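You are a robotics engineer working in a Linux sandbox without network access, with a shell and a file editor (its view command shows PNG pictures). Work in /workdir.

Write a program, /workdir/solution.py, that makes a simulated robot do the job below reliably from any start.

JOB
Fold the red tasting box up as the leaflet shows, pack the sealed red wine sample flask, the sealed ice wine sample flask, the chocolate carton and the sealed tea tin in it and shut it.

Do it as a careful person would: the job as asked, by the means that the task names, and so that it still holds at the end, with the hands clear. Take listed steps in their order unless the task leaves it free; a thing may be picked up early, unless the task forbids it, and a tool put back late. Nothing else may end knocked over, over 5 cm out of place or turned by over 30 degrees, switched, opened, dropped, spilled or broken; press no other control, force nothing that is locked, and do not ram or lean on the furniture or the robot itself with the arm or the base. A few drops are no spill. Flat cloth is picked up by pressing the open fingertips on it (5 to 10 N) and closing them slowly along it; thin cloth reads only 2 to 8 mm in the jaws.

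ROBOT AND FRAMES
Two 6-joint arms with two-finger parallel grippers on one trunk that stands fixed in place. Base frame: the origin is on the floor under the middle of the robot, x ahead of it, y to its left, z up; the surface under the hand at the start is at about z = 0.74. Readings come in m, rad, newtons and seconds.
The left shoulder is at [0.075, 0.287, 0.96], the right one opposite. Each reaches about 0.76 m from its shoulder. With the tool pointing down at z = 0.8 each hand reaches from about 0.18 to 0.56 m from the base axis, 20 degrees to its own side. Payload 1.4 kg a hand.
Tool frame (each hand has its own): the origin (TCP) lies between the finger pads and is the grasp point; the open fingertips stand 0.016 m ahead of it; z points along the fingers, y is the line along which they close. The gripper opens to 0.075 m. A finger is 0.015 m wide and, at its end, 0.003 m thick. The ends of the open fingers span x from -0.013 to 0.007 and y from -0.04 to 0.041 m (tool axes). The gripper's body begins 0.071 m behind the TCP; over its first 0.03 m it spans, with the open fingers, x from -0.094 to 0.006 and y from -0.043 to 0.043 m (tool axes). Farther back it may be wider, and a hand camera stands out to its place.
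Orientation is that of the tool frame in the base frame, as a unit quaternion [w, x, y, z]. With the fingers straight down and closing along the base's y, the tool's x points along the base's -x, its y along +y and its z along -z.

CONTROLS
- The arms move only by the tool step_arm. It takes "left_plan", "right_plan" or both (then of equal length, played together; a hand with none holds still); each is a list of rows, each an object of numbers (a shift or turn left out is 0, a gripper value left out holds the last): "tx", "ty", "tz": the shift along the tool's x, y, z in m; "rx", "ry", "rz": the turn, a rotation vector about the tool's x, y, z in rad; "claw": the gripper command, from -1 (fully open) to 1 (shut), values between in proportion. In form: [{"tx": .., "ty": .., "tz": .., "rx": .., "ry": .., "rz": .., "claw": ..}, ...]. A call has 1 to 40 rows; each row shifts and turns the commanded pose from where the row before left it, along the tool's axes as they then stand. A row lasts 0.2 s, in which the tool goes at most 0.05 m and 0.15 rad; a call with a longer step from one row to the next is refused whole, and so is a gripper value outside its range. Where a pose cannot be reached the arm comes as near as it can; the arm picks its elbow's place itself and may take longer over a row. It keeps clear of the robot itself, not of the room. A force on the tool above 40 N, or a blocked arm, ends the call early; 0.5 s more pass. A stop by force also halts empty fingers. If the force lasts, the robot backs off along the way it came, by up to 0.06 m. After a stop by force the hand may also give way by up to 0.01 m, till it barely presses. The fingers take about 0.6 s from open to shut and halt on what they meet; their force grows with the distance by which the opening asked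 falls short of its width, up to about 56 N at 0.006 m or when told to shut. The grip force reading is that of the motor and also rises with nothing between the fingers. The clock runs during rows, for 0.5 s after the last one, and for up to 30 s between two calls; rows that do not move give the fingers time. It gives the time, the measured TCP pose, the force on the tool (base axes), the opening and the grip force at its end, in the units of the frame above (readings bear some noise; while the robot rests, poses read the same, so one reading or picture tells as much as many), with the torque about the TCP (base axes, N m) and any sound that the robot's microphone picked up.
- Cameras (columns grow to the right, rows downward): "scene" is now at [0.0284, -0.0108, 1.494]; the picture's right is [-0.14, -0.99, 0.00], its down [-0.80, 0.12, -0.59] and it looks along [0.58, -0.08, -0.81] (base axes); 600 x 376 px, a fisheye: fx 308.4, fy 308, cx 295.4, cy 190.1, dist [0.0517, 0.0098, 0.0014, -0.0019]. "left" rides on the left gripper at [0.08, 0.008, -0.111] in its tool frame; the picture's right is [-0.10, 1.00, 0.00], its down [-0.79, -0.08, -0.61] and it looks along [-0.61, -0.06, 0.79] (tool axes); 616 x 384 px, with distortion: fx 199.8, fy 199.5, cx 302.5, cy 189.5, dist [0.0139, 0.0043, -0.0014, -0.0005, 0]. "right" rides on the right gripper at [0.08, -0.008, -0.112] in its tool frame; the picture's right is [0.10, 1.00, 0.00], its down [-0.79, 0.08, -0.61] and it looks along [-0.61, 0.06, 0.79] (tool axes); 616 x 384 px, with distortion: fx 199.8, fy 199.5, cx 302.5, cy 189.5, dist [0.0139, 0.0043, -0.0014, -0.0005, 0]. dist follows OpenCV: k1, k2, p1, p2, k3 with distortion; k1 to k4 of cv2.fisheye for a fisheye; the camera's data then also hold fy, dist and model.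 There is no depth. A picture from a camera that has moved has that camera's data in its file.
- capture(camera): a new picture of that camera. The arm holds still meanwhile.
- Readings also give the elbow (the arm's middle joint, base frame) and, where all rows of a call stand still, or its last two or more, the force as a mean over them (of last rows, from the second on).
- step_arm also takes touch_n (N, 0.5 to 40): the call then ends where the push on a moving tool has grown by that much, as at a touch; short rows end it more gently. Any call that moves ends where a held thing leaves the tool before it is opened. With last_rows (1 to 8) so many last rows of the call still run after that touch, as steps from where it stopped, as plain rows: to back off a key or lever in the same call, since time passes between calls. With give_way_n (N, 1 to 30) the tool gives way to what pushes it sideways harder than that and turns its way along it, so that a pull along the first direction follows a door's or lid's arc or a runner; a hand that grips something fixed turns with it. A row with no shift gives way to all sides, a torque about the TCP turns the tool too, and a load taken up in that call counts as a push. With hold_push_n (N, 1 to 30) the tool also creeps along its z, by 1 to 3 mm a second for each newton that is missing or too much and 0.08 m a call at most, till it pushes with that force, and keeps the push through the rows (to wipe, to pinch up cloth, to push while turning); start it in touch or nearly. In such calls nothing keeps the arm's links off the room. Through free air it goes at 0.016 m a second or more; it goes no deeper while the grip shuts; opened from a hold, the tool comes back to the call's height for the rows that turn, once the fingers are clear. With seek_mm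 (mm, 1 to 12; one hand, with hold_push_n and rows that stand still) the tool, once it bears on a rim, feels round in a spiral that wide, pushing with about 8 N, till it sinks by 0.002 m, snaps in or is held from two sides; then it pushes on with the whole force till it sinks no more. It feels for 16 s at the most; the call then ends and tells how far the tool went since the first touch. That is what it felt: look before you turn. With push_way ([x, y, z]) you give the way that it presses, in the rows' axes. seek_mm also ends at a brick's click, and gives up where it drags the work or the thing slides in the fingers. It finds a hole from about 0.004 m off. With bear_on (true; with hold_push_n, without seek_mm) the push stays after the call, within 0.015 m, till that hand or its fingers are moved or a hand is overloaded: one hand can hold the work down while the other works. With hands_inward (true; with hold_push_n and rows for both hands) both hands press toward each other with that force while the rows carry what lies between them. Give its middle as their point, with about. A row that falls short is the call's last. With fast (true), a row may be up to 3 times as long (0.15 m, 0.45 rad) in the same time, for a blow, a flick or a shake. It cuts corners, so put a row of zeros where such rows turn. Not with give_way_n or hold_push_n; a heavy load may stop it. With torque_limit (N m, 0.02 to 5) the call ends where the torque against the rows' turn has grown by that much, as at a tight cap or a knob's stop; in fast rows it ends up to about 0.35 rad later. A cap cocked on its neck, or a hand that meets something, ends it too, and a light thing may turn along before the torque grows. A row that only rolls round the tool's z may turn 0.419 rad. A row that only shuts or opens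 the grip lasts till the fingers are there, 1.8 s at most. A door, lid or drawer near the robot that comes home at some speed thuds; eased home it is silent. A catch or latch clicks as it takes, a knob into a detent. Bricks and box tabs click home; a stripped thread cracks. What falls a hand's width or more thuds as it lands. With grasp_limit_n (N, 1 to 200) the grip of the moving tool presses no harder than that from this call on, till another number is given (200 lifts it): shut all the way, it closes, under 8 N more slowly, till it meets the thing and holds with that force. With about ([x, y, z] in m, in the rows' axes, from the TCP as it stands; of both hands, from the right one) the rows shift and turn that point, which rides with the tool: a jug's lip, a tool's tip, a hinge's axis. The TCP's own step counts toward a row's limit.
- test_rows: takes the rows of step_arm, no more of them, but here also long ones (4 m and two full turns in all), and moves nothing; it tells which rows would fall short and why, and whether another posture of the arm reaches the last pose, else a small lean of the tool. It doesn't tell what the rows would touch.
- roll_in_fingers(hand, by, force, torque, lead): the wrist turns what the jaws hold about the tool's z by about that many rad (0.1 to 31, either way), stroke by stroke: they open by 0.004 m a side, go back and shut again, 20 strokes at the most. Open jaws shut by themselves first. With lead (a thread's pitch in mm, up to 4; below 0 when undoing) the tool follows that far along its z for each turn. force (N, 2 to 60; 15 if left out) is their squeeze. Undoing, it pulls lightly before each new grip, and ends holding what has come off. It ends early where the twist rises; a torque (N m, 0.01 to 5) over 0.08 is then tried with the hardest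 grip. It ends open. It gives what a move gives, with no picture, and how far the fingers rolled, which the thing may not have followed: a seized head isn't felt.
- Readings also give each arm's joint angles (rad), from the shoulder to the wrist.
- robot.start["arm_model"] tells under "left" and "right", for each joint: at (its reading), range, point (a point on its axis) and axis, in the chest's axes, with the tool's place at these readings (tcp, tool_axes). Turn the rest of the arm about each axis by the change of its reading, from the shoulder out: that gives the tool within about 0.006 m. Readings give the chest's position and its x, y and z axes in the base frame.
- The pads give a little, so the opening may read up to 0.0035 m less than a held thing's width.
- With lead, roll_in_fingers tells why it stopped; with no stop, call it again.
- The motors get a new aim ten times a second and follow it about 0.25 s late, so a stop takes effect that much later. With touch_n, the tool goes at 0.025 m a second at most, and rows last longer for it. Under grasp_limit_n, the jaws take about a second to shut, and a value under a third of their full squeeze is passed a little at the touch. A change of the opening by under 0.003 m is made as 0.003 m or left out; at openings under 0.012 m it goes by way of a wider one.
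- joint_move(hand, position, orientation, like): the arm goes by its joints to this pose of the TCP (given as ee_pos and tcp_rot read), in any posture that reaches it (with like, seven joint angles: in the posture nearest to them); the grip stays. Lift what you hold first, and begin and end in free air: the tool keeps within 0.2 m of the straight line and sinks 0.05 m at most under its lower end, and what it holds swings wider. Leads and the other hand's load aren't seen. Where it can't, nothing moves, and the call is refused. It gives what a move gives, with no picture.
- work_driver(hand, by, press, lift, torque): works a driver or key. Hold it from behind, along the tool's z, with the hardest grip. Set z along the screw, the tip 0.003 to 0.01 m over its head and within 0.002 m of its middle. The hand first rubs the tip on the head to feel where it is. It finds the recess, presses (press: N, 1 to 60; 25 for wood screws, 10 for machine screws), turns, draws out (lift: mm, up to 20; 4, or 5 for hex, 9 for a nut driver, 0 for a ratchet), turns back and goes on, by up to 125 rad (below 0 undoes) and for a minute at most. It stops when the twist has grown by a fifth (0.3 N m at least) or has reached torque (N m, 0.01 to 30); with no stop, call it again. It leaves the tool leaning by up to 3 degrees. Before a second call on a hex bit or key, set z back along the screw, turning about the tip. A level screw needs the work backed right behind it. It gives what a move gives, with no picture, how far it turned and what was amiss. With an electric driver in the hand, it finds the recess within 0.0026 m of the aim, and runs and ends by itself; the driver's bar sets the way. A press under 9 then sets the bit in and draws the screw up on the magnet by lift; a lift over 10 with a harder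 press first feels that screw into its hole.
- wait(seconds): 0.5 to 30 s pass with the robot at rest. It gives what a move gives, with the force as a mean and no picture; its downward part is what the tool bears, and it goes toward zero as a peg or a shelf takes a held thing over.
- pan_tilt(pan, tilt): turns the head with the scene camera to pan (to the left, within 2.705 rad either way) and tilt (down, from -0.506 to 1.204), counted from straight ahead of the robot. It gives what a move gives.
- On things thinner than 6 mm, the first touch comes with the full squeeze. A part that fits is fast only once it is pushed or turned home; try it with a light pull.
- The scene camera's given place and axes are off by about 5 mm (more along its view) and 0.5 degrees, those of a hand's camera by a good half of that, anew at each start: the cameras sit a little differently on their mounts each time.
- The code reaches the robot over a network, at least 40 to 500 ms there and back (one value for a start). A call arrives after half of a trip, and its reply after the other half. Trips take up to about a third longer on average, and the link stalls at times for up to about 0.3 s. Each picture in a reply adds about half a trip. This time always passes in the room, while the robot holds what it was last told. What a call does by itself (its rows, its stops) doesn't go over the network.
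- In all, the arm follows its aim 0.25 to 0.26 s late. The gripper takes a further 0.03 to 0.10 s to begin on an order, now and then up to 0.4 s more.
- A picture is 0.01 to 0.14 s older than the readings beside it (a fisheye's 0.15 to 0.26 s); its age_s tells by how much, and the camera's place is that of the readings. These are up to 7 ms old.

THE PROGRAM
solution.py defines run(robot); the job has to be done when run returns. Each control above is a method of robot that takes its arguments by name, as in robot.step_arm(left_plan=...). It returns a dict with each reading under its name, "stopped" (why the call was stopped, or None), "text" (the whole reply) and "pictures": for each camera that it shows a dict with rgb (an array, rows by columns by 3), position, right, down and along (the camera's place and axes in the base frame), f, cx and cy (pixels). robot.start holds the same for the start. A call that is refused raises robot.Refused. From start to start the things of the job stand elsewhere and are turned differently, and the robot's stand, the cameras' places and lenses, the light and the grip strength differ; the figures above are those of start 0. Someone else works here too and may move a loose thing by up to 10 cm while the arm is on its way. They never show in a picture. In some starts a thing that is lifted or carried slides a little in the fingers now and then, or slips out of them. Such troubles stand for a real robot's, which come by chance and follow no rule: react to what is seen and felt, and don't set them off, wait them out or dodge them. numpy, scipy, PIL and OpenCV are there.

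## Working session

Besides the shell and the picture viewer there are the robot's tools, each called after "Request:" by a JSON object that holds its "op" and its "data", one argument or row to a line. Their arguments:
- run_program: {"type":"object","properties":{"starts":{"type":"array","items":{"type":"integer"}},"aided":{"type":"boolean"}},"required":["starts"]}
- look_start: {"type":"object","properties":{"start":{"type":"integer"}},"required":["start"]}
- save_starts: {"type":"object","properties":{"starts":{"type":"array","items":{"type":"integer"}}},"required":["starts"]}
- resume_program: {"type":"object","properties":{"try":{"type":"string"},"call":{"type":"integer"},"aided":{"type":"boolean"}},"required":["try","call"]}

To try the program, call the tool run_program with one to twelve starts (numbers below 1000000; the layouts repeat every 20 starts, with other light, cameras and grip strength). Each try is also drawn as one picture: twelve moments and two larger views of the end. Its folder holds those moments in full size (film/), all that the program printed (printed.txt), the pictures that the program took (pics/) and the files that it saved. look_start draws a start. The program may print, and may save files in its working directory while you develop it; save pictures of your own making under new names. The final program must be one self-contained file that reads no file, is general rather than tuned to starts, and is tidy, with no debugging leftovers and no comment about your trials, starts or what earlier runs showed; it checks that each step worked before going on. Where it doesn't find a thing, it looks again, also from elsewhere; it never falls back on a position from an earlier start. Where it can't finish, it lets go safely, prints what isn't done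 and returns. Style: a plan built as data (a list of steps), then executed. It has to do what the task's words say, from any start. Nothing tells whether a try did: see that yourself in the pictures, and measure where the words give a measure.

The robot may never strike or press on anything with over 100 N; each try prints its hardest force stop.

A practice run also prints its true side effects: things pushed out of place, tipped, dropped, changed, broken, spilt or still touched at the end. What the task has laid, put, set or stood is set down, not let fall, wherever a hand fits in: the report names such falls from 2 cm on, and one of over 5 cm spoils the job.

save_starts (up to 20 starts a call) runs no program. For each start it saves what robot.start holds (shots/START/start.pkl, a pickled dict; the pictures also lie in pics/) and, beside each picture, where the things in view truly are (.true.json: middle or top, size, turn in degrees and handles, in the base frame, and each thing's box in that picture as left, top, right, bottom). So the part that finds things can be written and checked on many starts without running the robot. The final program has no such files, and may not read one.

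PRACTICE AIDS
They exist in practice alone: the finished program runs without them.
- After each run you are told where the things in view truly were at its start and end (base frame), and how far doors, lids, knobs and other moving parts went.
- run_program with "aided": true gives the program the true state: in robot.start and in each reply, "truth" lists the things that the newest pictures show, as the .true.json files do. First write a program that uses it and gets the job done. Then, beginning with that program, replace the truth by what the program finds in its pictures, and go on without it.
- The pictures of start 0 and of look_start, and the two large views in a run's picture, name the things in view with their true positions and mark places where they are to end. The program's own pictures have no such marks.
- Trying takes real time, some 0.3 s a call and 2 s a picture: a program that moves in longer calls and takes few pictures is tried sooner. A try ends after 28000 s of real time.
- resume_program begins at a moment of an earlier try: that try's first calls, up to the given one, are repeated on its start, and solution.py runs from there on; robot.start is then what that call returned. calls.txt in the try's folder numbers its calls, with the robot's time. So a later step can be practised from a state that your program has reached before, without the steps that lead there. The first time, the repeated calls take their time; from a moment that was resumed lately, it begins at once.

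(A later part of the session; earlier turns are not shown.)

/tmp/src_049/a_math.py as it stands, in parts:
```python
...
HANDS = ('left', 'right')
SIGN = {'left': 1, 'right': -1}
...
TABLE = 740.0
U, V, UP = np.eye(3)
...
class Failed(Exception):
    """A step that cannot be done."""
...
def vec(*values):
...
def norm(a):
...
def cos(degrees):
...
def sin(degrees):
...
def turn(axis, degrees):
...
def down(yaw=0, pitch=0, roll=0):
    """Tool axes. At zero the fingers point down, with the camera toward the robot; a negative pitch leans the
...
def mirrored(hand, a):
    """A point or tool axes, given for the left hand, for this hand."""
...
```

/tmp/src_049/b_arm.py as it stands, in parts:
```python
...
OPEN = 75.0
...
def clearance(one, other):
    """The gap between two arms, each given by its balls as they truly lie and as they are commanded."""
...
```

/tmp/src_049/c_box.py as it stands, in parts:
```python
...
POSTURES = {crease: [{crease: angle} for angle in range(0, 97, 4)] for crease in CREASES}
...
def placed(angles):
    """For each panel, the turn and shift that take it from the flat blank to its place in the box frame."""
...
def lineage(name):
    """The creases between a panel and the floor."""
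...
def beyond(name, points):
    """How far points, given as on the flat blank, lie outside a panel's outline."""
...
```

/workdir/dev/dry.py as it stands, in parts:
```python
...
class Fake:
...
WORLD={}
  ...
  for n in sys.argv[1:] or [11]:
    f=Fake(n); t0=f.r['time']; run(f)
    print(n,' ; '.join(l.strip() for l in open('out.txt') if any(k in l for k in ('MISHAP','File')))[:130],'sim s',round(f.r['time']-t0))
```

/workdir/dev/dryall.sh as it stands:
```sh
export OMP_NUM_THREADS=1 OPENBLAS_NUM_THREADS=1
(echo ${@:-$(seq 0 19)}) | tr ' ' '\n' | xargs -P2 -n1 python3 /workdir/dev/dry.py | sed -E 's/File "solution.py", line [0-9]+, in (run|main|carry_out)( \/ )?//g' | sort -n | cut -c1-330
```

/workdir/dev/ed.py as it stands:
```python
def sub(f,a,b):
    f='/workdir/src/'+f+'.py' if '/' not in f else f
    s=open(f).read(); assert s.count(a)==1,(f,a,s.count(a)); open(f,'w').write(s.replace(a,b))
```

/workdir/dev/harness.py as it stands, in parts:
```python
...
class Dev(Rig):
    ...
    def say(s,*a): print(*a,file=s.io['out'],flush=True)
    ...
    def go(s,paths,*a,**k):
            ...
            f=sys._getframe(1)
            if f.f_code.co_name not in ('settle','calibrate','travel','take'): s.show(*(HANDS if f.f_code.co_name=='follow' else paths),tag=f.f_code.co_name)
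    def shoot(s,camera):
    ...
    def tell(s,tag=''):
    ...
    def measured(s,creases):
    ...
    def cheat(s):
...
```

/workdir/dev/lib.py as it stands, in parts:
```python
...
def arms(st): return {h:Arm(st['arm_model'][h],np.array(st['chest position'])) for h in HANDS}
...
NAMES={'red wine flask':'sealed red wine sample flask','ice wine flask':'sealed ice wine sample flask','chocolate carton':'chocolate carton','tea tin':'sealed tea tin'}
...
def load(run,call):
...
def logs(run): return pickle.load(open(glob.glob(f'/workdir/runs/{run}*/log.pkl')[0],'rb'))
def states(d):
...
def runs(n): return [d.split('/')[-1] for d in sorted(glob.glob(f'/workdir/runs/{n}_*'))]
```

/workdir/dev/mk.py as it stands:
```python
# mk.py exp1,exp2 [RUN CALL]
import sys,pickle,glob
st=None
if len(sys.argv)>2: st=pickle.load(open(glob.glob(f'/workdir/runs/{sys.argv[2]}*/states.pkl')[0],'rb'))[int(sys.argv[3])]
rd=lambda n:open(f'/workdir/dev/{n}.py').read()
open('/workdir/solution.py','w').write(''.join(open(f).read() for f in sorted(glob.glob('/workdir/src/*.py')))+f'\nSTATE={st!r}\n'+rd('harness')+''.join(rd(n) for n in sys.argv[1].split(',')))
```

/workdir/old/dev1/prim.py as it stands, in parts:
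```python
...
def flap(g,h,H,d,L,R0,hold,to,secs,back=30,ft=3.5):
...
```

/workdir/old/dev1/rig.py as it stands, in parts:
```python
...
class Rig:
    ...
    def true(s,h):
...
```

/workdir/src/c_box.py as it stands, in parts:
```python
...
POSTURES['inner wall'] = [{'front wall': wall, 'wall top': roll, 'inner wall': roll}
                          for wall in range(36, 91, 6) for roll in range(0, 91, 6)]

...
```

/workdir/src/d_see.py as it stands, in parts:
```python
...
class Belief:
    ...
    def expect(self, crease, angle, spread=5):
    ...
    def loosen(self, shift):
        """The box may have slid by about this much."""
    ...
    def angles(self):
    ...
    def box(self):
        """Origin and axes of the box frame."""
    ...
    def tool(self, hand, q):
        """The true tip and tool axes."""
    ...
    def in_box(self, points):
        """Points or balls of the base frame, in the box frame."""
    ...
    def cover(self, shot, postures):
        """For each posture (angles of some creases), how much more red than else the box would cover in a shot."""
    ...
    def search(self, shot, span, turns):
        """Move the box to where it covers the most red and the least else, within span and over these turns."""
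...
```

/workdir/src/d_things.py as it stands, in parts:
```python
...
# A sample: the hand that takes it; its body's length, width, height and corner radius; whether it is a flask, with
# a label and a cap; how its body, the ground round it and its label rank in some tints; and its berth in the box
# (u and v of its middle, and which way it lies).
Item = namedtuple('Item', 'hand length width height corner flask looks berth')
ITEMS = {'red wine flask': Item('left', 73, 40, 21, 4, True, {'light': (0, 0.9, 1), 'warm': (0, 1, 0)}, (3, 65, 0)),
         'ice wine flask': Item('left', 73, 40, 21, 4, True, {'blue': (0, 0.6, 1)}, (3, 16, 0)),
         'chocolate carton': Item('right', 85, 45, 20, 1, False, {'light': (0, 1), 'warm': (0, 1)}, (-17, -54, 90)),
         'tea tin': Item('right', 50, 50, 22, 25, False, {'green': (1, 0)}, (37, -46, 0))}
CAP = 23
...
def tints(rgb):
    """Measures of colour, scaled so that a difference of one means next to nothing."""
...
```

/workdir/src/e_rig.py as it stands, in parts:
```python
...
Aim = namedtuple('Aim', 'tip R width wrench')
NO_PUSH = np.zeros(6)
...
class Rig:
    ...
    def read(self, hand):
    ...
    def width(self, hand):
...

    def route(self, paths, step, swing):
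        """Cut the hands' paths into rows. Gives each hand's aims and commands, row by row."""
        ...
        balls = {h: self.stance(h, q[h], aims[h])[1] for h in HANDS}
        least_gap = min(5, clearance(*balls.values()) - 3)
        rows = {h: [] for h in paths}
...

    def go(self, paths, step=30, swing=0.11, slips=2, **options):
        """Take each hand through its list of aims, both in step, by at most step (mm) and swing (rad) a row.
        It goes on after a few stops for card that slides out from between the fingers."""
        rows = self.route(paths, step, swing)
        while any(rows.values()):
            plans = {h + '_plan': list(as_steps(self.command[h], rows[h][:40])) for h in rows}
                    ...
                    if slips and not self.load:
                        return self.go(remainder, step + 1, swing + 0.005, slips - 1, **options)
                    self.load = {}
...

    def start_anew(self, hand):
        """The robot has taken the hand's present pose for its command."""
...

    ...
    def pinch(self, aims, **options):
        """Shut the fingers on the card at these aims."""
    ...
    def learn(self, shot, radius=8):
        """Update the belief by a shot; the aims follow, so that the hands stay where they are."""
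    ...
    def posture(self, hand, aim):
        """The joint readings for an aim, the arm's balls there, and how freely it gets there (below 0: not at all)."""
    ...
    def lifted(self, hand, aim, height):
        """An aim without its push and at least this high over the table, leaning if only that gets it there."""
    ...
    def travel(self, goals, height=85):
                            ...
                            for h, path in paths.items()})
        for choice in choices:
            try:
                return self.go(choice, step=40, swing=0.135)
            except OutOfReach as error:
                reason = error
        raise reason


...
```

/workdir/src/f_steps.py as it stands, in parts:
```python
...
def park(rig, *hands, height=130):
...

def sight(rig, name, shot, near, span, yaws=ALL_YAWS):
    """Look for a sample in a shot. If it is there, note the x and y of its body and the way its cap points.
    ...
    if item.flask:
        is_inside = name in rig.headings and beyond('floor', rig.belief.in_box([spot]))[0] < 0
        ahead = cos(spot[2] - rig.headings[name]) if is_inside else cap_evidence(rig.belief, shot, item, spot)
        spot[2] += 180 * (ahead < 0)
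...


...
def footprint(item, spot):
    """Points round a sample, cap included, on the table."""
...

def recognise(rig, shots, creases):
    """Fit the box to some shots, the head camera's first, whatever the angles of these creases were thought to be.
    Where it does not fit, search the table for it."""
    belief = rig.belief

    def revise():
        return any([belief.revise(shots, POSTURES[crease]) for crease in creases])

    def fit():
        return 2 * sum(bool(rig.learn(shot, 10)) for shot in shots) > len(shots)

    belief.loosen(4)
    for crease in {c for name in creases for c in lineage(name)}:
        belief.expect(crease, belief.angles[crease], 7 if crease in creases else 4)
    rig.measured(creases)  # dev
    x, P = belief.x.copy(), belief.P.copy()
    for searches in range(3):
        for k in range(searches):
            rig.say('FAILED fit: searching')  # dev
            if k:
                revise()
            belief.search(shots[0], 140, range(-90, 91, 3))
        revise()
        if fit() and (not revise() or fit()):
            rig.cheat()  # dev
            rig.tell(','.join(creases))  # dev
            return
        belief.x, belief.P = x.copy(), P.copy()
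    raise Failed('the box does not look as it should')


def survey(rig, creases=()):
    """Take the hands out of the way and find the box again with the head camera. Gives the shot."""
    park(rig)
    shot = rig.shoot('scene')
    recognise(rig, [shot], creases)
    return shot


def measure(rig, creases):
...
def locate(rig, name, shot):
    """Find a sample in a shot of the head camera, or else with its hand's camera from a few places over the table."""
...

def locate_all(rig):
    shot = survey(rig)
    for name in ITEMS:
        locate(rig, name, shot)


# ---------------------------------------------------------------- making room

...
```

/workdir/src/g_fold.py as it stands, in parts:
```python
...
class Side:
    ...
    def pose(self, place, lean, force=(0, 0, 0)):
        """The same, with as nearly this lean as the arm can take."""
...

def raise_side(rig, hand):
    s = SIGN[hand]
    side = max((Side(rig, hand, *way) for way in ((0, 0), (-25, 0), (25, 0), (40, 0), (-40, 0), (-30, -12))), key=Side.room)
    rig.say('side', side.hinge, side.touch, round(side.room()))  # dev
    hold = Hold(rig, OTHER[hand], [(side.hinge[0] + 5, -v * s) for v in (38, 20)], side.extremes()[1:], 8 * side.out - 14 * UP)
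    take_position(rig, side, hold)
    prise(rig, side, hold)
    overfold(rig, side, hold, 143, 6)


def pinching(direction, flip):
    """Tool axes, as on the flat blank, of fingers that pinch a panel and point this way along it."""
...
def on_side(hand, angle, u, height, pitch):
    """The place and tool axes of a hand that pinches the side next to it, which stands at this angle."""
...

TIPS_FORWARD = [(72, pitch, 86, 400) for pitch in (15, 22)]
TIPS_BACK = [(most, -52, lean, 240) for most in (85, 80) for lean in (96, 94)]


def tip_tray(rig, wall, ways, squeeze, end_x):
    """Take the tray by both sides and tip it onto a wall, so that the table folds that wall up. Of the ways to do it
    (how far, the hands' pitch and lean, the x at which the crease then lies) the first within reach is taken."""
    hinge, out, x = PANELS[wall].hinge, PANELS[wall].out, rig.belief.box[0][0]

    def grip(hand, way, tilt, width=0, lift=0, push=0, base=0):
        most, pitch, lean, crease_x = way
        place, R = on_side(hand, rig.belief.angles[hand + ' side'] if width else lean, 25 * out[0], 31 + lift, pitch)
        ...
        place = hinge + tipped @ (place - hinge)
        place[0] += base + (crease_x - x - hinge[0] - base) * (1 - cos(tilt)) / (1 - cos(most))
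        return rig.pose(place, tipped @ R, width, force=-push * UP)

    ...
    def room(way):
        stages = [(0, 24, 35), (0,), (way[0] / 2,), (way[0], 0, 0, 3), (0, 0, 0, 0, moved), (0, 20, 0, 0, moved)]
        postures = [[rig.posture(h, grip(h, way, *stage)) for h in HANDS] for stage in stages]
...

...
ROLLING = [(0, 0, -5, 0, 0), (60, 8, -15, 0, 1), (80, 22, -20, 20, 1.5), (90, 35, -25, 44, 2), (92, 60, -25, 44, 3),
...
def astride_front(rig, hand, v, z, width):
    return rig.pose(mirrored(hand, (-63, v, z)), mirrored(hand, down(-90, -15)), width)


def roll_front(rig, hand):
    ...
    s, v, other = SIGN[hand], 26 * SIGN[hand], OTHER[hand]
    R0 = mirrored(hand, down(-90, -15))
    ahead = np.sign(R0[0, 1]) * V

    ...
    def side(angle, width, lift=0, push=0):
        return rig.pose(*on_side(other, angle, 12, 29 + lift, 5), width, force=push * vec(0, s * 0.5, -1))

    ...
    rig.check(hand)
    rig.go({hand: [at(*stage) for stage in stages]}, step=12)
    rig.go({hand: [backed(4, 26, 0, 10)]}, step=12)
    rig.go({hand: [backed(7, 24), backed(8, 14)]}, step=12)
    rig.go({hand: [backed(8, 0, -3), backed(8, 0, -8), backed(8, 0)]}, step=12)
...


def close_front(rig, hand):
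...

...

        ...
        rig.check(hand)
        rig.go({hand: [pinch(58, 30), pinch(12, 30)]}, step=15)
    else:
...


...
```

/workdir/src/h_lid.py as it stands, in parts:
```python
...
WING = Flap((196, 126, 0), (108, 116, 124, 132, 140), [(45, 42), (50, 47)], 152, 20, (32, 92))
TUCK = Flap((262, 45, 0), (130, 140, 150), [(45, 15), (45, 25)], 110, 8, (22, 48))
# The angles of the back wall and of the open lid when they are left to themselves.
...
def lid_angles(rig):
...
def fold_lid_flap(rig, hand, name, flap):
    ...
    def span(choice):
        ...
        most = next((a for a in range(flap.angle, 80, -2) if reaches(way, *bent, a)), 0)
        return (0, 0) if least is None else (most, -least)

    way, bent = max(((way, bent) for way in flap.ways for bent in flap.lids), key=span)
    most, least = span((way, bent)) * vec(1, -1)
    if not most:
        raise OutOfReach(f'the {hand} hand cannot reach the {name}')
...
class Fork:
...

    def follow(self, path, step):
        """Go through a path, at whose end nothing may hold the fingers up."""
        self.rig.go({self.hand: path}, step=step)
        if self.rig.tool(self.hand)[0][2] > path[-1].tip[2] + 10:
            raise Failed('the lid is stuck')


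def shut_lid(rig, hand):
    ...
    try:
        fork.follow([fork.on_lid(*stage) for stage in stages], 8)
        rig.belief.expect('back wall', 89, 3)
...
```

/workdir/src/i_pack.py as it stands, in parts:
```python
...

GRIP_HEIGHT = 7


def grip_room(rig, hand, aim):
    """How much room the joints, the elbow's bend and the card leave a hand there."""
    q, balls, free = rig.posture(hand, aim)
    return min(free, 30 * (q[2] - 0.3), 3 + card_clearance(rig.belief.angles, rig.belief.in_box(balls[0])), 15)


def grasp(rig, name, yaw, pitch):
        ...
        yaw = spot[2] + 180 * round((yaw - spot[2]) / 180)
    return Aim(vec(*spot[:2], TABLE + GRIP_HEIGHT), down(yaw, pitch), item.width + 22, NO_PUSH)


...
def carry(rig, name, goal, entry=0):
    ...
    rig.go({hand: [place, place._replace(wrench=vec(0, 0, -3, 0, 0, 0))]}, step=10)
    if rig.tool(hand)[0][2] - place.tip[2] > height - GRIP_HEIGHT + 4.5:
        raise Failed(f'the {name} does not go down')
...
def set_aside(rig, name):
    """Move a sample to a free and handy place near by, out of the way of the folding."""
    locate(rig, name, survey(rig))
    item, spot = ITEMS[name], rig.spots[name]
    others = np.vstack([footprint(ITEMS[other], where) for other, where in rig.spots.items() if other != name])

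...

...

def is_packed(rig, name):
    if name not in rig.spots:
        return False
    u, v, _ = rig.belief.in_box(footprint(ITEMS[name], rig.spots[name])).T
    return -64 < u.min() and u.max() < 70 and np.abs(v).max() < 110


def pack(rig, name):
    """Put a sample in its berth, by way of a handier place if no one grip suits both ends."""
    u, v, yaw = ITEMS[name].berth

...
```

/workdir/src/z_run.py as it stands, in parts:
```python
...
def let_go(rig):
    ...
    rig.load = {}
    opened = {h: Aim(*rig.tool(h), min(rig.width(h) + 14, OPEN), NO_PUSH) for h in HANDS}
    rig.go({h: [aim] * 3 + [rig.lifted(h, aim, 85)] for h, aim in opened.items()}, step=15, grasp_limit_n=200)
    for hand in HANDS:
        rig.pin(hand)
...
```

```bash
cd /workdir; cat > /tmp/t.py <<'EOF'
exec(open('/workdir/dev/lib.py').read())
for d,c in (('050_start44',330),('050_start50',380)):
    rig=load(d,c); hand,name='right','tuck'; s=-1; print(rig.belief.place,lid_angles(rig))
    def grip(spot,way,back,lid,angle,width=0,away=0,sink=0):
        pl=placed({'back wall':back,'lid':lid,name:angle}); R,shift=pl[name]
        return rig.pose(R@mirrored(hand,spot)+shift-sink*sin(angle)*pl['lid'][0][:,2],R@pinching(-s*way,-s),width,away*UP)
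    ok=lambda *a: rig.posture(hand,grip(*a))[2]>0
    for spot in ((262,45,0),(264,66,0)):
        for w in (100,110,120,130,140,150):
            le=[next((a for a in range(0,61,5) if all(ok(spot,w,*la,a,*h) for h in ((46,35,35),(46,0,35),()))),-1) for la in ((35,16),(39,19))]
            print(spot,w,'least',le,rig.posture(hand,grip(spot,w,39,19,max(le[1]-5,0)))[0].round(2)[2:],'most',[next((a for a in range(110,60,-2) if ok(spot,w,*b,a)),0) for b in ((45,5),(45,15),(45,25))],'raise',next((a for a in range(87,40,-3) if ok(spot,w,a,22,48)),0))
print(rig.arms['right'].limits.T)
EOF
python3 /tmp/t.py
```

```text
[346.98   1.66  -2.18] (np.float64(38.853071315020884), np.float64(19.279732420504434))
(262, 45, 0) 100 least [0, 0] [ 1.32  0.27  0.18 -0.46] most [110, 104, 94] raise 81
(262, 45, 0) 110 least [15, 5] [ 0.74  1.12  0.3  -0.94] most [110, 104, 94] raise 84
(262, 45, 0) 120 least [25, 15] [ 0.7   1.2   0.48 -1.08] most [110, 104, 94] raise 87
(262, 45, 0) 130 least [30, 20] [-0.09  1.65  0.67 -1.12] most [110, 106, 96] raise 87
(262, 45, 0) 140 least [35, 25] [ 0.43  1.41  0.86 -1.13] most [110, 108, 98] raise 87
(262, 45, 0) 150 least [40, 35] [ 0.8   1.15  1.09 -1.1 ] most [110, 110, 100] raise 87
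(264, 66, 0) 100 least [5, 0] [ 1.22  0.56  0.16 -0.69] most [110, 104, 94] raise 81
(264, 66, 0) 110 least [20, 10] [ 0.86  1.12  0.31 -1.07] most [110, 104, 94] raise 84
(264, 66, 0) 120 least [25, 15] [ 0.67  1.3   0.48 -1.17] most [110, 104, 94] raise 87
(264, 66, 0) 130 least [30, 20] [-0.11  1.72  0.66 -1.19] most [110, 104, 94] raise 87
(264, 66, 0) 140 least [35, 25] [ 0.53  1.4   0.85 -1.18] most [110, 106, 96] raise 87
(264, 66, 0) 150 least [40, 30] [ 0.53  1.39  1.05 -1.16] most [110, 108, 98] raise 87
[334.72  -6.96   3.87] (np.float64(40.2258385886809), np.float64(20.07396588533262))
(262, 45, 0) 100 least [20, 10] [ 1.    0.91  0.15 -0.91] most [110, 110, 100] raise 84
(262, 45, 0) 110 least [25, 15] [ 0.73  1.26  0.31 -1.13] most [110, 108, 98] raise 87
(262, 45, 0) 120 least [30, 20] [ 0.63  1.35  0.49 -1.18] most [110, 108, 96] raise 87
(262, 45, 0) 130 least [35, 25] [ 0.63  1.35  0.67 -1.18] most [110, 108, 96] raise 87
(262, 45, 0) 140 least [40, 30] [ 0.67  1.31  0.86 -1.16] most [110, 108, 98] raise 87
(262, 45, 0) 150 least [45, 35] [ 0.73  1.26  1.06 -1.13] most [110, 110, 98] raise 87
(264, 66, 0) 100 least [30, 20] [ 1.09  0.96  0.16 -1.16] most [110, 110, 100] raise 87
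(264, 66, 0) 110 least [30, 20] [ 0.85  1.24  0.32 -1.25] most [110, 108, 98] raise 87
(264, 66, 0) 120 least [35, 25] [ 0.86  1.24  0.5  -1.26] most [110, 108, 96] raise 87
(264, 66, 0) 130 least [35, 25] [ 0.62  1.41  0.67 -1.24] most [110, 106, 96] raise 84
(264, 66, 0) 140 least [40, 30] [ 0.7   1.34  0.86 -1.21] most [110, 106, 96] raise 87
(264, 66, 0) 150 least [45, 35] [ 0.79  1.27  1.05 -1.17] most [110, 108, 98] raise 87
[[-2.58 -1.54  0.03 -1.54  0.03 -2.06]
 [ 3.02  2.06  3.05  1.54  3.11  2.06]]
```

```bash
cd /workdir; cat > /tmp/t.py <<'EOF'
exec(open('/workdir/dev/lib.py').read())
rig=load('050_start44',330); hand,name='right','tuck'; s=-1
for w in (110,120,130,140,150):
    o=[]
    for ang,wd in ((20,46),(60,0),(110,0),(68,24)):
        pl=placed({'back wall':45,'lid':15,name:ang,'right wing':90}); R,shift=pl[name]
        B=rig.belief.in_box(rig.posture(hand,rig.pose(R@mirrored(hand,(262,45,0))+shift,R@pinching(-s*w,-s),wd))[1][0])
        R,sh=pl['right wing']; f=(B[:,:3]-sh)@R; o.append(round((np.hypot(np.maximum(beyond('right wing',f),0),f[:,2])-B[:,3]).min()))
    print(w,o)
# nominal clearances in the roll and the press
rig=load('050_start54',221); rig.belief.x[:54]=0; rig.bias={h:np.zeros(6) for h in HANDS}; hand,other='left','right'
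for y in (-95,0,30):
  rig.belief.x[60:63]=380,y,0
  for p0 in (-15,-20):
    R0=down(-90,p0); ahead=np.sign(R0[0,1])*V; v=26
    def at(wall,roll,lean,width,push=0,off=2):
        R,shift=placed({'front wall':wall,'wall top':roll/2,'inner wall':roll/2})['inner wall']; edge=R@vec(-171.5,v,-off)+shift
        aims=[rig.pose(edge+15*turn(V,max(wall+roll,104+a))@U,turn(V,a)@R0,width,ahead*width/2,push*R[:,2]) for a in range(lean,lean+31,3)]
        return next((aim for aim in aims if rig.posture(hand,aim)[2]>4),aims[0])
    bk=lambda z,width,lean=0,push=0: rig.pose((-66,v,z),turn(V,lean)@R0,width,-ahead*max(width,6)/2,-push*UP)
    A=[at(38,0,-5,0)]+[at(*st) for st in ROLLING[1:]]+[bk(4,26,0,10),bk(8,0,-8),bk(8,0)]
    for u,p in ((12,5),(28,5),(28,15),(20,20)):
        b=rig.posture(other,rig.pose(*on_side(other,92,u,29,p),0,force=6*vec(0,.5,-1)))
        print(y,p0,u,p,round(b[2]),[round(clearance(rig.posture(hand,a)[1],b[1])) for a in A][3:])
  for p0 in (-15,-22,-28):
    a=rig.posture(hand,rig.pose((-63,66,12),down(-90,p0),14))
    print('  press',p0,round(a[2]),[round(clearance(a[1],rig.posture(other,rig.pose((-62,-62,53),turn(V,8)@mirrored(other,down(-10,0,-8)),0,force=-f*UP))[1])) for f in (0,20,28)])
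EOF
python3 /tmp/t.py
```

```text
110 [39, 23, -10, 8]
120 [46, 30, -3, 16]
130 [51, 37, 8, 23]
140 [55, 45, 19, 31]
150 [53, 52, 28, 39]
-95 -15 12 5 102 [32, 34, 38, 39, 34, 31, 31, 33]
-95 -15 28 5 102 [34, 35, 37, 39, 36, 25, 30, 33]
-95 -15 28 15 85 [43, 42, 44, 38, 28, 17, 29, 23]
-95 -15 20 20 61 [47, 46, 47, 38, 27, 16, 30, 22]
-95 -20 12 5 102 [40, 43, 47, 45, 39, 38, 46, 41]
-95 -20 28 5 102 [42, 43, 46, 49, 47, 43, 45, 45]
-95 -20 28 15 85 [51, 50, 53, 51, 45, 36, 47, 41]
-95 -20 20 20 61 [54, 53, 55, 53, 43, 35, 47, 40]
  press -15 102 [24, 24, 20]
  press -22 102 [34, 34, 34]
  press -28 102 [46, 46, 46]
0 -15 12 5 100 [31, 33, 36, 39, 34, 31, 35, 32]
0 -15 28 5 90 [33, 33, 36, 39, 36, 35, 35, 33]
0 -15 28 15 55 [43, 40, 44, 43, 36, 24, 32, 29]
0 -15 20 20 19 [46, 44, 47, 43, 34, 23, 32, 27]
0 -20 12 5 100 [40, 41, 46, 45, 39, 38, 45, 41]
0 -20 28 5 90 [42, 41, 46, 48, 47, 50, 44, 44]
0 -20 28 15 55 [51, 48, 53, 51, 50, 43, 50, 47]
0 -20 20 20 19 [54, 51, 55, 53, 51, 42, 50, 46]
  press -15 102 [24, 24, 22]
  press -22 102 [34, 34, 34]
  press -28 102 [46, 46, 46]
30 -15 12 5 90 [31, 33, 35, 39, 34, 31, 34, 32]
30 -15 28 5 79 [33, 32, 35, 38, 36, 40, 37, 33]
30 -15 28 15 33 [42, 40, 44, 44, 39, 28, 34, 32]
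30 -15 20 20 -8 [46, 43, 47, 46, 37, 26, 33, 30]
30 -20 12 5 90 [39, 40, 45, 45, 39, 38, 45, 41]
30 -20 28 5 79 [42, 40, 46, 47, 47, 50, 43, 44]
30 -20 28 15 33 [50, 47, 53, 51, 49, 46, 49, 48]
30 -20 20 20 -8 [53, 50, 55, 53, 51, 45, 52, 49]
  press -15 102 [24, 24, 24]
  press -22 102 [34, 34, 34]
  press -28 102 [46, 46, 46]
```

```bash
cd /workdir; cat > dev/moves.py <<'EOF'
exec(open('/workdir/dev/lib.py').read())
import re
for d in [r for n in sys.argv[1:] for r in runs(n)]:
    o=open(f'/workdir/runs/{d}/out.txt').read(); st=[(int(a),b) for a,b in re.findall(r'== #(\d+) (.*)',o)]; last={}
    for l in logs(d):
        for t in l['truth'] or []:
            if t['name'] in NAMES.values():
                n=t['name'].replace('sealed ','')[:3]; p=np.r_[np.array(t['centre'])*1000,t['yaw']]
                if n in last:
                    q,c=last[n]; dy=(p[3]-q[3]+180)%360-180; S=[b for k,(a,b) in enumerate(st) if a<l['call'] and (k+1==len(st) or st[k+1][0]>c)]
                    if (norm((p-q)[:2])>8 or abs(dy)>8) and not any(f'the {n}' in s for s in S): print(d[4:],n,f"#{c}-{l['call']}",q[:2].round(),(p-q)[:3].round(),round(dy),S[-1][:28],len(S))
                last[n]=(p,l['call'])
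EOF
python3 dev/moves.py 048 049 050
```

```text
start0 red #297-301 [347.  -7.] [-3. 68.  0.] -3 bring the tray to the middle 1
start0 ice #297-301 [349. -56.] [-5. 67.  0.] -3 bring the tray to the middle 1
start0 cho #297-301 [ 330. -123.] [-8. 68.  0.] -2 bring the tray to the middle 1
start0 tea #297-301 [ 380. -115.] [-9. 66.  0.] -3 bring the tray to the middle 1
start1 cho #38-41 [ 321. -166.] [ -9. -88.  65.] 0 fold the right side up  1
start1 tea #53-62 [ 443. -150.] [ 7. 36.  0.] 1 fold the left side up  3
start1 tea #71-74 [ 450. -114.] [  61. -110.   69.] 0 fold the left back ear in  2
start2 red #232-235 [348.  45.] [-4. -6. 10.] -80 pack the ice wine flask 1 1
start2 red #278-284 [343.  39.] [-6. 24.  0.] 2 bring the tray to the middle 1
start2 ice #278-284 [343. -10.] [-5. 24.  0.] 2 bring the tray to the middle 1
start2 cho #278-284 [321. -76.] [-3. 23.  0.] 1 bring the tray to the middle 1
start2 tea #278-284 [376. -73.] [-3. 25.  0.] 1 bring the tray to the middle 1
start2 red #284-287 [337.  63.] [0. 0. 0.] -30 fold the left wing in  1
start2 red #287-295 [337.  63.] [0. 1. 0.] 29 fold the left wing in  1
start2 red #297-300 [337.  64.] [0. 0. 0.] -28 fold the left wing in 1 1
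start2 red #300-308 [337.  64.] [ 1. -1.  0.] 28 fold the left wing in 1 1
start2 red #310-313 [338.  63.] [0. 0. 0.] 30 fold the right wing in  1
start2 red #313-320 [338.  63.] [0. 0. 0.] -30 fold the right wing in  1
start2 red #322-325 [338.  63.] [0. 0. 0.] 35 fold the tuck in  1
start2 red #325-335 [338.  63.] [0. 1. 0.] -35 fold the tuck in  1
start3 red #332-337 [343. -19.] [ 1. 82.  0.] 0 bring the tray to the middle 1
start3 ice #332-337 [340. -74.] [ 0. 83.  0.] 0 bring the tray to the middle 1
start3 cho #332-337 [ 322. -140.] [-1. 82.  0.] 0 bring the tray to the middle 1
start3 tea #332-337 [ 373. -134.] [-1. 82.  0.] -1 bring the tray to the middle 1
start3 red #413-424 [345.  60.] [-9.  3.  0.] 0 shut the lid  1
start3 ice #413-424 [340.   6.] [-10.   2.   0.] 0 shut the lid  1
start3 cho #413-424 [321. -61.] [-11.   3.   0.] 0 shut the lid  1
start28 tea #288-294 [375. -31.] [-5. -7.  0.] -1 bring the tray to the middle 1
start28 red #313-323 [344.  71.] [-13.   2.   0.] 2 fold the left wing in 1 1
start28 red #359-368 [331.  75.] [-26.   1.   0.] 3 shut the lid  1
start28 ice #359-368 [343.  23.] [-23.   2.   0.] 4 shut the lid  1
start28 cho #359-368 [320. -46.] [-18.   1.   0.] 4 shut the lid  1
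start28 tea #359-368 [369. -38.] [-19.   4.   0.] 3 shut the lid  1
start29 red #51-56 [255. 173.] [ -9. -14.  -1.] -26 slide the box into place  1
start29 red #298-305 [350.  26.] [-4. 40.  0.] -1 bring the tray to the middle 1
start29 ice #298-305 [356. -25.] [-5. 41.  0.] 0 bring the tray to the middle 1
start29 cho #298-305 [330. -93.] [-6. 41.  0.] -1 bring the tray to the middle 1
start29 red #324-334 [346.  66.] [-12.   3.   0.] -1 fold the left wing in 1 1
start29 ice #376-387 [351.  17.] [-9.  1.  0.] -2 shut the lid  1
start29 cho #376-387 [324. -52.] [-12.   3.   0.] -3 shut the lid  1
start30 red #293-298 [350. -27.] [-9. 96.  0.] -1 bring the tray to the middle 1
start30 ice #293-298 [349. -78.] [-10.  96.   0.] 0 bring the tray to the middle 1
start30 cho #293-298 [ 333. -144.] [-10.  96.   0.] -1 bring the tray to the middle 1
start30 tea #293-298 [ 384. -139.] [-10.  95.   0.] 0 bring the tray to the middle 1
start30 red #316-326 [340.  70.] [-9.  1.  0.] 1 fold the left wing in 1 1
start30 red #359-363 [331.  73.] [-9. -4.  0.] 0 shut the lid  1
start30 ice #359-363 [339.  19.] [-9. -4.  0.] 0 shut the lid  1
start30 cho #359-363 [323. -47.] [-9. -4.  0.] 0 shut the lid  1
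start30 tea #359-363 [374. -42.] [-9. -4.  0.] 0 shut the lid  1
start30 red #364-376 [322.  69.] [ -96.   44. -707.] 21 shut the lid  1
start30 ice #364-376 [330.  15.] [ -67.   55. -742.] 82 shut the lid  1
start30 cho #364-376 [314. -51.] [-139.   11. -696.] 158 shut the lid  1
start30 tea #364-376 [365. -46.] [-266.    0. -588.] -107 shut the lid  1
start31 red #306-313 [342.  78.] [-2. -8.  0.] 0 bring the tray to the middle 1
start31 ice #306-313 [341.  29.] [-2. -8.  0.] 1 bring the tray to the middle 1
start31 cho #306-313 [321. -39.] [-1. -8.  0.] 0 bring the tray to the middle 1
start31 tea #306-313 [370. -31.] [-2. -8.  0.] 1 bring the tray to the middle 1
start31 red #332-343 [340.  70.] [-8.  1.  0.] 1 fold the left wing in 1 1
start33 red #269-275 [344.  19.] [-2. 44.  0.] 0 bring the tray to the middle 1
start33 ice #269-275 [345. -31.] [-3. 44.  0.] -1 bring the tray to the middle 1
start33 cho #269-275 [323. -97.] [-4. 44.  0.] -1 bring the tray to the middle 1
start33 tea #269-275 [375. -94.] [-4. 44.  0.] -1 bring the tray to the middle 1
start33 red #294-305 [346.  61.] [-8.  2.  0.] 1 fold the left wing in 1 1
start35 ice #69-76 [576. 229.] [  28. -141.    0.] -30 slide the box into place  1
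start35 red #334-345 [339.  66.] [-9.  1.  0.] 1 fold the left wing in 1 1
start36 red #311-322 [349.  76.] [-12.   5.   0.] -1 fold the left wing in 1 1
start38 red #275-282 [342.  38.] [-2. 30.  0.] 0 bring the tray to the middle 1
start38 ice #275-282 [339. -12.] [-2. 30.  0.] 0 bring the tray to the middle 1
start38 cho #275-282 [320. -79.] [-1. 30.  0.] 1 bring the tray to the middle 1
start38 tea #275-282 [368. -75.] [-1. 30.  0.] 0 bring the tray to the middle 1
start38 red #301-312 [340.  68.] [-11.   3.   0.] 2 fold the left wing in 1 1
start38 red #346-350 [328.  72.] [-10.  -4.   0.] -2 shut the lid  1
start38 ice #346-350 [337.  19.] [-12.  -4.   0.] -2 shut the lid  1
start38 cho #346-350 [319. -48.] [-13.  -5.   0.] -1 shut the lid  1
start38 tea #346-350 [367. -44.] [-14.  -5.   0.] -1 shut the lid  1
start38 red #351-362 [318.  68.] [-11.   0.   0.] -2 shut the lid  1
start38 ice #351-362 [325.  15.] [-13.  -1.   0.] -2 shut the lid  1
start38 cho #351-362 [306. -53.] [-17.   1.   0.] -2 shut the lid  1
start38 tea #351-362 [353. -49.] [-15.  -1.   0.] -2 shut the lid  1
start39 red #283-290 [341.  20.] [ 1. 41.  0.] -1 bring the tray to the middle 1
start39 ice #283-290 [344. -30.] [ 0. 41.  0.] -1 bring the tray to the middle 1
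start39 cho #283-290 [322. -94.] [-1. 41.  0.] -1 bring the tray to the middle 1
start39 tea #283-290 [375. -88.] [ 0. 40.  0.] -1 bring the tray to the middle 1
start39 red #309-319 [342.  60.] [-9.  2.  0.] 1 fold the left wing in 1 1
start39 tea #324-334 [375. -49.] [-8.  1.  0.] -3 fold the right wing in  1
start41 red #303-310 [341. -19.] [-7. 79.  0.] 1 bring the tray to the middle 1
start41 ice #303-310 [338. -69.] [-5. 79.  0.] 2 bring the tray to the middle 1
start41 cho #303-310 [ 319. -140.] [-4. 79.  0.] 2 bring the tray to the middle 1
start41 tea #303-310 [ 368. -136.] [-3. 81.  0.] 2 bring the tray to the middle 1
start41 red #387-398 [335.  60.] [-8.  2.  0.] 0 shut the lid  1
start41 ice #387-398 [334.  10.] [-9.  1.  0.] 0 shut the lid  1
start41 cho #387-398 [315. -61.] [-10.   1.   0.] 0 shut the lid  1
start42 red #337-343 [353.  50.] [-8. 16.  0.] 1 bring the tray to the middle 1
start42 ice #337-343 [347.  -1.] [-8. 16.  0.] 1 bring the tray to the middle 1
start42 cho #337-343 [329. -72.] [-7. 16.  0.] 0 bring the tray to the middle 1
start42 tea #337-343 [385. -66.] [-7. 17.  0.] 0 bring the tray to the middle 1
start42 red #419-430 [344.  67.] [-10.   1.   0.] 0 shut the lid  1
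start42 ice #419-430 [338.  16.] [-10.   1.   0.] 0 shut the lid  1
start42 cho #419-430 [320. -55.] [-11.   0.   0.] -1 shut the lid  1
start43 red #308-314 [347. -17.] [-6. 78.  0.] -1 bring the tray to the middle 1
start43 ice #308-314 [346. -67.] [-6. 77.  0.] 0 bring the tray to the middle 1
start43 cho #308-314 [ 330. -138.] [-7. 78.  0.] -1 bring the tray to the middle 1
start43 tea #308-314 [ 385. -131.] [-7. 77.  0.] -1 bring the tray to the middle 1
start43 red #392-403 [342.  62.] [-8. -1.  0.] 1 shut the lid  1
start49 red #56-61 [255. 173.] [-7. -9. -1.] -17 slide the box into place  1
start50 red #308-315 [355. -17.] [-12.  85.   0.] 1 bring the tray to the middle 1
start50 ice #308-315 [350. -69.] [-12.  85.   0.] 1 bring the tray to the middle 1
start50 cho #308-315 [ 337. -139.] [-11.  86.   0.] 0 bring the tray to the middle 1
start50 tea #308-315 [ 390. -134.] [-11.  86.   0.] 0 bring the tray to the middle 1
start50 red #407-418 [332.  65.] [-9.  0.  0.] 0 shut the lid  1
start50 ice #407-418 [332.  13.] [-9.  0.  0.] 0 shut the lid  1
start50 cho #407-418 [324. -57.] [-11.   0.   0.] 0 shut the lid  1
start52 red #288-295 [342.  78.] [-7. -9.  0.] 0 bring the tray to the middle 1
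start52 ice #288-295 [343.  28.] [-7. -9.  0.] 1 bring the tray to the middle 1
start52 cho #288-295 [325. -41.] [-6. -9.  0.] 1 bring the tray to the middle 1
start52 tea #288-295 [379. -36.] [-7. -9.  0.] 1 bring the tray to the middle 1
start52 cho #371-382 [320. -50.] [-9.  0.  0.] 0 shut the lid  1
start53 red #304-310 [344.  30.] [-5. 36.  0.] 0 bring the tray to the middle 1
start53 ice #304-310 [343. -21.] [-4. 36.  0.] 1 bring the tray to the middle 1
start53 cho #304-310 [323. -93.] [-4. 35.  0.] 0 bring the tray to the middle 1
start53 tea #304-310 [380. -82.] [-5. 35.  0.] 1 bring the tray to the middle 1
start53 red #386-397 [339.  67.] [-9.  0.  0.] 0 shut the lid  1
start53 ice #386-397 [339.  15.] [-9.  1.  0.] 0 shut the lid  1
start53 cho #386-397 [319. -57.] [-10.   0.   0.] 0 shut the lid  1
start57 ice #13-15 [458. 313.] [-57. -29.   0.] 1 find the flat box  1
```

```bash
cd /workdir; python3 - <<'EOF'
exec(open('dev/ed.py').read())
# tipping
sub('g_fold','''TIPS_FORWARD = [(72, pitch, 86, 400) for pitch in (15, 22)]
TIPS_BACK = [(most, -52, lean, 240) for most in (85, 80) for lean in (96, 94)]
''','''# Ways to tip the tray: how far, the hands' pitch and lean, the x to which the crease slides, and by which tilt.
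TIPS_FORWARD = [(72, pitch, 86, 400, 56) for pitch in (15, 22)]
TIPS_BACK = [(most, -52, lean, 240, most) for most in (85, 80) for lean in (96, 94, 92)]
''')
sub('g_fold','''so that the table folds that wall up. Of the ways to do it
    (how far, the hands' pitch and lean, the x at which the crease then lies) the first within reach is taken."""''','''so that the table folds that wall up.
    Of the ways to do it, the first that leaves the arms room is taken."""''')
sub('g_fold',"most, pitch, lean, crease_x = way","_, pitch, lean, crease_x, there = way")
sub('g_fold',"(1 - cos(tilt)) / (1 - cos(most))","(1 - cos(min(tilt, there))) / (1 - cos(there))")
sub('g_fold',"stages = [(0, 24, 35), (0,), (way[0] / 2,), (way[0], 0, 0, 3), (0, 0, 0, 0, moved), (0, 20, 0, 0, moved)]",
 "stages = [(0, 24, 35), *zip(np.linspace(0, way[0], 7)), (way[0], 0, 0, 3), (0, 0, 0, 0, moved), (0, 20, 0, 0, moved)]")
# roll
sub('g_fold',"mirrored(hand, (-63, v, z)), mirrored(hand, down(-90, -15)), width)","mirrored(hand, (-63, v, z)), mirrored(hand, down(-90, -27)), width)")
sub('g_fold',"R0 = mirrored(hand, down(-90, -15))","R0 = mirrored(hand, down(-90, -22))")
sub('g_fold',"on_side(other, angle, 12, 29 + lift, 5)","on_side(other, angle, 22, 29 + lift, 5)")
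sub('g_fold',"    rig.go({hand: [at(*stage) for stage in stages]}, step=12)\n    rig.go({hand: [backed(4, 26, 0, 10)]}, step=12)\n",
 "    rig.descend(hand, [at(*stage) for stage in stages], 12)\n    rig.descend(hand, [backed(4, 26, 0, 10)], 12)\n")
sub('g_fold',"rig.go({hand: [pinch(58, 30), pinch(12, 30)]}, step=15)","rig.descend(hand, [pinch(58, 30), pinch(36, 30)], 15)\n        rig.descend(hand, [pinch(12, 30)], 15)")
# rig
sub('e_rig',"    def route(self, paths, step, swing):","    def route(self, paths, step, swing, gap):")
sub('e_rig',"least_gap = min(5, clearance","least_gap = min(gap, clearance")
sub('e_rig','''    def go(self, paths, step=30, swing=0.11, slips=2, **options):
        """Take each hand through its list of aims, both in step, by at most step (mm) and swing (rad) a row.
        It goes on after a few stops for card that slides out from between the fingers."""
        rows = self.route(paths, step, swing)
''','''    def go(self, paths, step=30, swing=0.11, gap=5, slips=2, **options):
        """Take each hand through its list of aims, both in step and a gap apart, by at most step (mm) and swing (rad)
        a row. It goes on after a few stops for card that slides out from between the fingers."""
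        rows = self.route(paths, step, swing, gap)
''')
sub('e_rig',"swing + 0.005, slips - 1","swing + 0.005, gap, slips - 1")
sub('e_rig','''    def start_anew(self, hand):''','''    def go_any(self, choices, **options):
        """Go by the first of some choices of paths that the arms can follow."""
        for paths in choices[:-1]:
            with suppress(OutOfReach):
                return self.go(paths, **options)
        self.go(choices[-1], **options)

    def descend(self, hand, path, step):
        """Go through a path, at whose end nothing may hold the fingers up."""
        self.go({hand: path}, step=step)
        if self.tool(hand)[0][2] > path[-1].tip[2] + 10:
            raise Failed(f'something is in the way of the {hand} hand')

    def start_anew(self, hand):''')
sub('e_rig','''        for choice in choices:
            try:
                return self.go(choice, step=40, swing=0.135)
            except OutOfReach as error:
                reason = error
        raise reason
''','''        self.go_any(choices, step=40, swing=0.135)
''')
sub('h_lid','''
    def follow(self, path, step):
        """Go through a path, at whose end nothing may hold the fingers up."""
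        self.rig.go({self.hand: path}, step=step)
        if self.rig.tool(self.hand)[0][2] > path[-1].tip[2] + 10:
            raise Failed('the lid is stuck')
''','')
s=open('src/h_lid.py').read().replace('fork.follow(','rig.descend(hand, '); open('src/h_lid.py','w').write(s)
sub('h_lid',"(130, 140, 150), [(45, 15), (45, 25)]","(128, 140), [(45, 15), (45, 10)]")
sub('h_lid','''        return (0, 0) if least is None else (most, -least)

    way, bent = max(((way, bent) for way in flap.ways for bent in flap.lids), key=span)
    most, least = span((way, bent)) * vec(1, -1)
''','''        return vec(0, 0) if least is None else vec(most, least)

    way, bent = max(((way, bent) for way in flap.ways for bent in flap.lids), key=lambda choice: span(choice) @ [4, -1])
    most, least = span((way, bent))
''')
sub('z_run','''    opened = {h: Aim(*rig.tool(h), min(rig.width(h) + 14, OPEN), NO_PUSH) for h in HANDS}
    rig.go({h: [aim] * 3 + [rig.lifted(h, aim, 85)] for h, aim in opened.items()}, step=15, grasp_limit_n=200)
''','''    rig.go({h: [Aim(*rig.tool(h), min(rig.width(h) + 14, OPEN), NO_PUSH)] * 3 for h in HANDS}, gap=-np.inf)
    up = {h: rig.lifted(h, rig.aim[h], 85) for h in HANDS}
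    rig.go_any([{h: [aim._replace(R=turn(U, -SIGN[h] * lean) @ aim.R)] for h, aim in up.items()} for lean in (0, 10, 20)],
               step=15, grasp_limit_n=200)
''')
# recognise
s=open('src/f_steps.py').read()
a=s.index('def recognise('); b=s.index('def survey(')
s=s[:a]+'''def recognise(rig, shots, creases):
    """Fit the box to some shots, the head camera's first: with these creases as they are thought to be, and as the red
    in the pictures suggests. The fit that covers the red best is kept. Where none holds, search the table for the box."""
    belief, fits = rig.belief, []

    def revise():
        return any([belief.revise(shots, POSTURES[crease]) for crease in creases])

    def fit():
        holds = 2 * sum(bool(rig.learn(shot, 10)) for shot in shots) > len(shots)
        if holds:
            fits.append((sum(belief.cover(shot, [{}])[0] for shot in shots), belief.x.copy(), belief.P.copy()))
        return holds

    belief.loosen(4)
    for crease in {c for name in creases for c in lineage(name)}:
        belief.expect(crease, belief.angles[crease], 7 if crease in creases else 4)
    rig.measured(creases)  # dev
    x, P = belief.x.copy(), belief.P.copy()
    fit()
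    for searches in range(3):
        belief.x, belief.P = x.copy(), P.copy()
        for k in range(searches):
            rig.say('FAILED fit: searching')  # dev
            if k:
                revise()
            belief.search(shots[0], 140, range(-90, 91, 3))
        if (revise() or searches) and fit() and revise():
            fit()
        if fits:
            _, belief.x, belief.P = max(fits, key=lambda entry: entry[0])
            rig.cheat()  # dev
            rig.tell(','.join(creases))  # dev
            return
    belief.x, belief.P = x, P
    raise Failed('the box does not look as it should')


'''+s[b:]
s=s.replace('''        is_inside = name in rig.headings and beyond('floor', rig.belief.in_box([spot]))[0] < 0
        ahead = cos(spot[2] - rig.headings[name]) if is_inside else''','''        is_known = name in rig.headings and is_inside(rig, spot)
        ahead = cos(spot[2] - rig.headings[name]) if is_known else''')
s=s.replace('''def sight(''','''def is_inside(rig, spot):
    return beyond('floor', rig.belief.in_box([spot]))[0] < 0


def sight(''')
s=s.replace('''def locate_all(rig):
    shot = survey(rig)
    for name in ITEMS:
        locate(rig, name, shot)
''','''def locate_all(rig):
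    """Find the samples that are not yet in the box."""
    shot = survey(rig)
    for name in ITEMS:
        if name not in rig.spots or not is_inside(rig, rig.spots[name]):
            locate(rig, name, shot)
''')
open('src/f_steps.py','w').write(s)
sub('c_box',"for wall in range(36, 91, 6) for roll in range(0, 91, 6)]","for wall in range(36, 91, 6) for roll in range(0, 91, 6) if wall < 80 or roll > 80]")
# packing
sub('i_pack','''    locate(rig, name, survey(rig))
    item, spot = ITEMS[name], rig.spots[name]
''','''    locate_all(rig)
    item, spot = ITEMS[name], rig.spots[name]
''')
sub('i_pack',"    return Aim(vec(*spot[:2], TABLE + GRIP_HEIGHT), down(yaw, pitch), item.width + 22, NO_PUSH)",
"    play = 9 if is_inside(rig, spot) else 22\n    return Aim(vec(*spot[:2], TABLE + GRIP_HEIGHT), down(yaw, pitch), item.width + play, NO_PUSH)")
sub('i_pack',"height - GRIP_HEIGHT + 4.5:","height - GRIP_HEIGHT + (7.5 if rig.attempt > 1 else 4.5):")
sub('i_pack','''def is_packed(rig, name):
    if name not in rig.spots:
        return False
    u, v, _ = rig.belief.in_box(footprint(ITEMS[name], rig.spots[name])).T
    return -64 < u.min() and u.max() < 70 and np.abs(v).max() < 110
''','''def is_packed(rig, name):
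    """Whether a sample lies in its bay, or after some tries at least nearly so."""
    if name not in rig.spots:
        return False
    outline = rig.belief.in_box(footprint(ITEMS[name], rig.spots[name]))[:, :2]
    low, high = np.transpose(BERTHS[name].bay)
    return np.maximum(low - outline, outline - high).max() < (8 if rig.attempt > 1 else 0)
''')
sub('i_pack',"u, v, yaw = ITEMS[name].berth","u, v, yaw, _ = BERTHS[name]")
sub('i_pack',"GRIP_HEIGHT = 7\n",'''GRIP_HEIGHT = 7
# A sample's place in the box: u and v of its middle, which way it lies, and the spans of u and v within which it is
# clear of the lid's flaps and of the samples that follow.
Berth = namedtuple('Berth', 'u v yaw bay')
BERTHS = {'red wine flask': Berth(5, 65, 0, [(-56, 70), (39, 102)]),
          'ice wine flask': Berth(5, 16, 0, [(-56, 70), (-8, 102)]),
          'chocolate carton': Berth(-17, -54, 90, [(-56, 11), (-102, 102)]),
          'tea tin': Berth(37, -46, 0, [(-56, 74), (-102, 102)])}
''')
sub('d_things','''# a label and a cap; how its body, the ground round it and its label rank in some tints; and its berth in the box
# (u and v of its middle, and which way it lies).
Item = namedtuple('Item', 'hand length width height corner flask looks berth')''','''# a label and a cap; and how its body, the ground round it and its label rank in some tints.
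Item = namedtuple('Item', 'hand length width height corner flask looks')''')
for b in (', (3, 65, 0)',', (3, 16, 0)',', (-17, -54, 90)',', (37, -46, 0)'): sub('d_things',b,'')
s=open('dev/harness.py').read().replace("not in ('settle','calibrate','travel','take')","not in ('settle','calibrate','go_any','take')").replace("=='follow'","=='descend'"); open('dev/harness.py','w').write(s)
EOF
sed -n '/^def pack/,$p' src/i_pack.py
```

```text
def pack(rig, name):
    """Put a sample in its berth, by way of a handier place if no one grip suits both ends."""
    u, v, yaw, _ = BERTHS[name]

    def berth(_, pitch):
        return rig.pose((u, v, CARD + GRIP_HEIGHT), down(yaw, pitch), ITEMS[name].width + 8)

    locate(rig, name, survey(rig))
    if is_packed(rig, name):
        return
    if best_way(rig, name, berth)[1] < 0:
        set_aside(rig, name)
    carry(rig, name, berth, rig.belief.box[1] @ vec(u, v, 0) * -0.2)
    rig.tell(name)  # dev
```

```bash
cd /workdir; python3 - <<'EOF'
exec(open('dev/ed.py').read())
sub('g_fold','''def raise_side(rig, hand):
    s = SIGN[hand]
''','''def raise_side(rig, hand):
    """Fold the side next to this hand up. If that has failed before, a sample may have got in the way."""
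    s = SIGN[hand]
    if rig.attempt:
        locate_all(rig)
        for name, item in ITEMS.items():
            if item.hand == hand and not is_aside(rig, name):
                set_aside(rig, name)
''')
sub('/workdir/dev/dry.py',"    park(g)\n","""    if SEED:
        rg=np.random.default_rng(SEED*100+int(n)); E=pickle.load(open('/workdir/dev/errors.pkl','rb')); e,off=E[rg.integers(len(E))]
        b.x[:54]=1.15*e; b.x[60:62]+=off; g.bias={h:rg.normal(0,0.008,6) for h in HANDS}; g.aim={h:Aim(*g.tool(h),75,NO_PUSH) for h in HANDS}
        for k in WORLD: WORLD[k][:2]+=off
    park(g)
""")
sub('/workdir/dev/dry.py',"    f=Fake(n);","    SEED,n=divmod(int(n),20); f=Fake(n);")
sub('/workdir/dev/dry.py',"    print(n,","    print(n+20*SEED,")
EOF
python3 - <<'EOF'
exec(open('/workdir/dev/lib.py').read())
import re
E={}
for d in sorted(glob.glob('/workdir/runs/0[345]*')):
    try:
        n=int(d.split('start')[1].split('_')[0]); S=pickle.load(open(d+'/states.pkl','rb')); o=open(d+'/out.txt').read()
        m=re.search(r'est.* B(\S+) \| true.* B(\d\S+)',o); x=pickle.loads(S[max(S)])['belief']['x']
        E[n]=(x[:54],vec(*m[1].split(','))[:2]-vec(*m[2].split(','))[:2])
    except Exception as e: pass
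pickle.dump(list(E.values()),open('/workdir/dev/errors.pkl','wb')); print(len(E),np.std([e[1] for e in E.values()],0),np.std([e[0][:6] for e in E.values()],0))
EOF
python3 dev/mk.py e9; (timeout 3000 sh dev/dryall.sh $(seq 20 79) > /tmp/mc1.txt 2>&1 &) ; sleep 5
```

```text
36 [4.89 2.97] [0.01 0.01 0.01 0.03 0.03 0.04]
```

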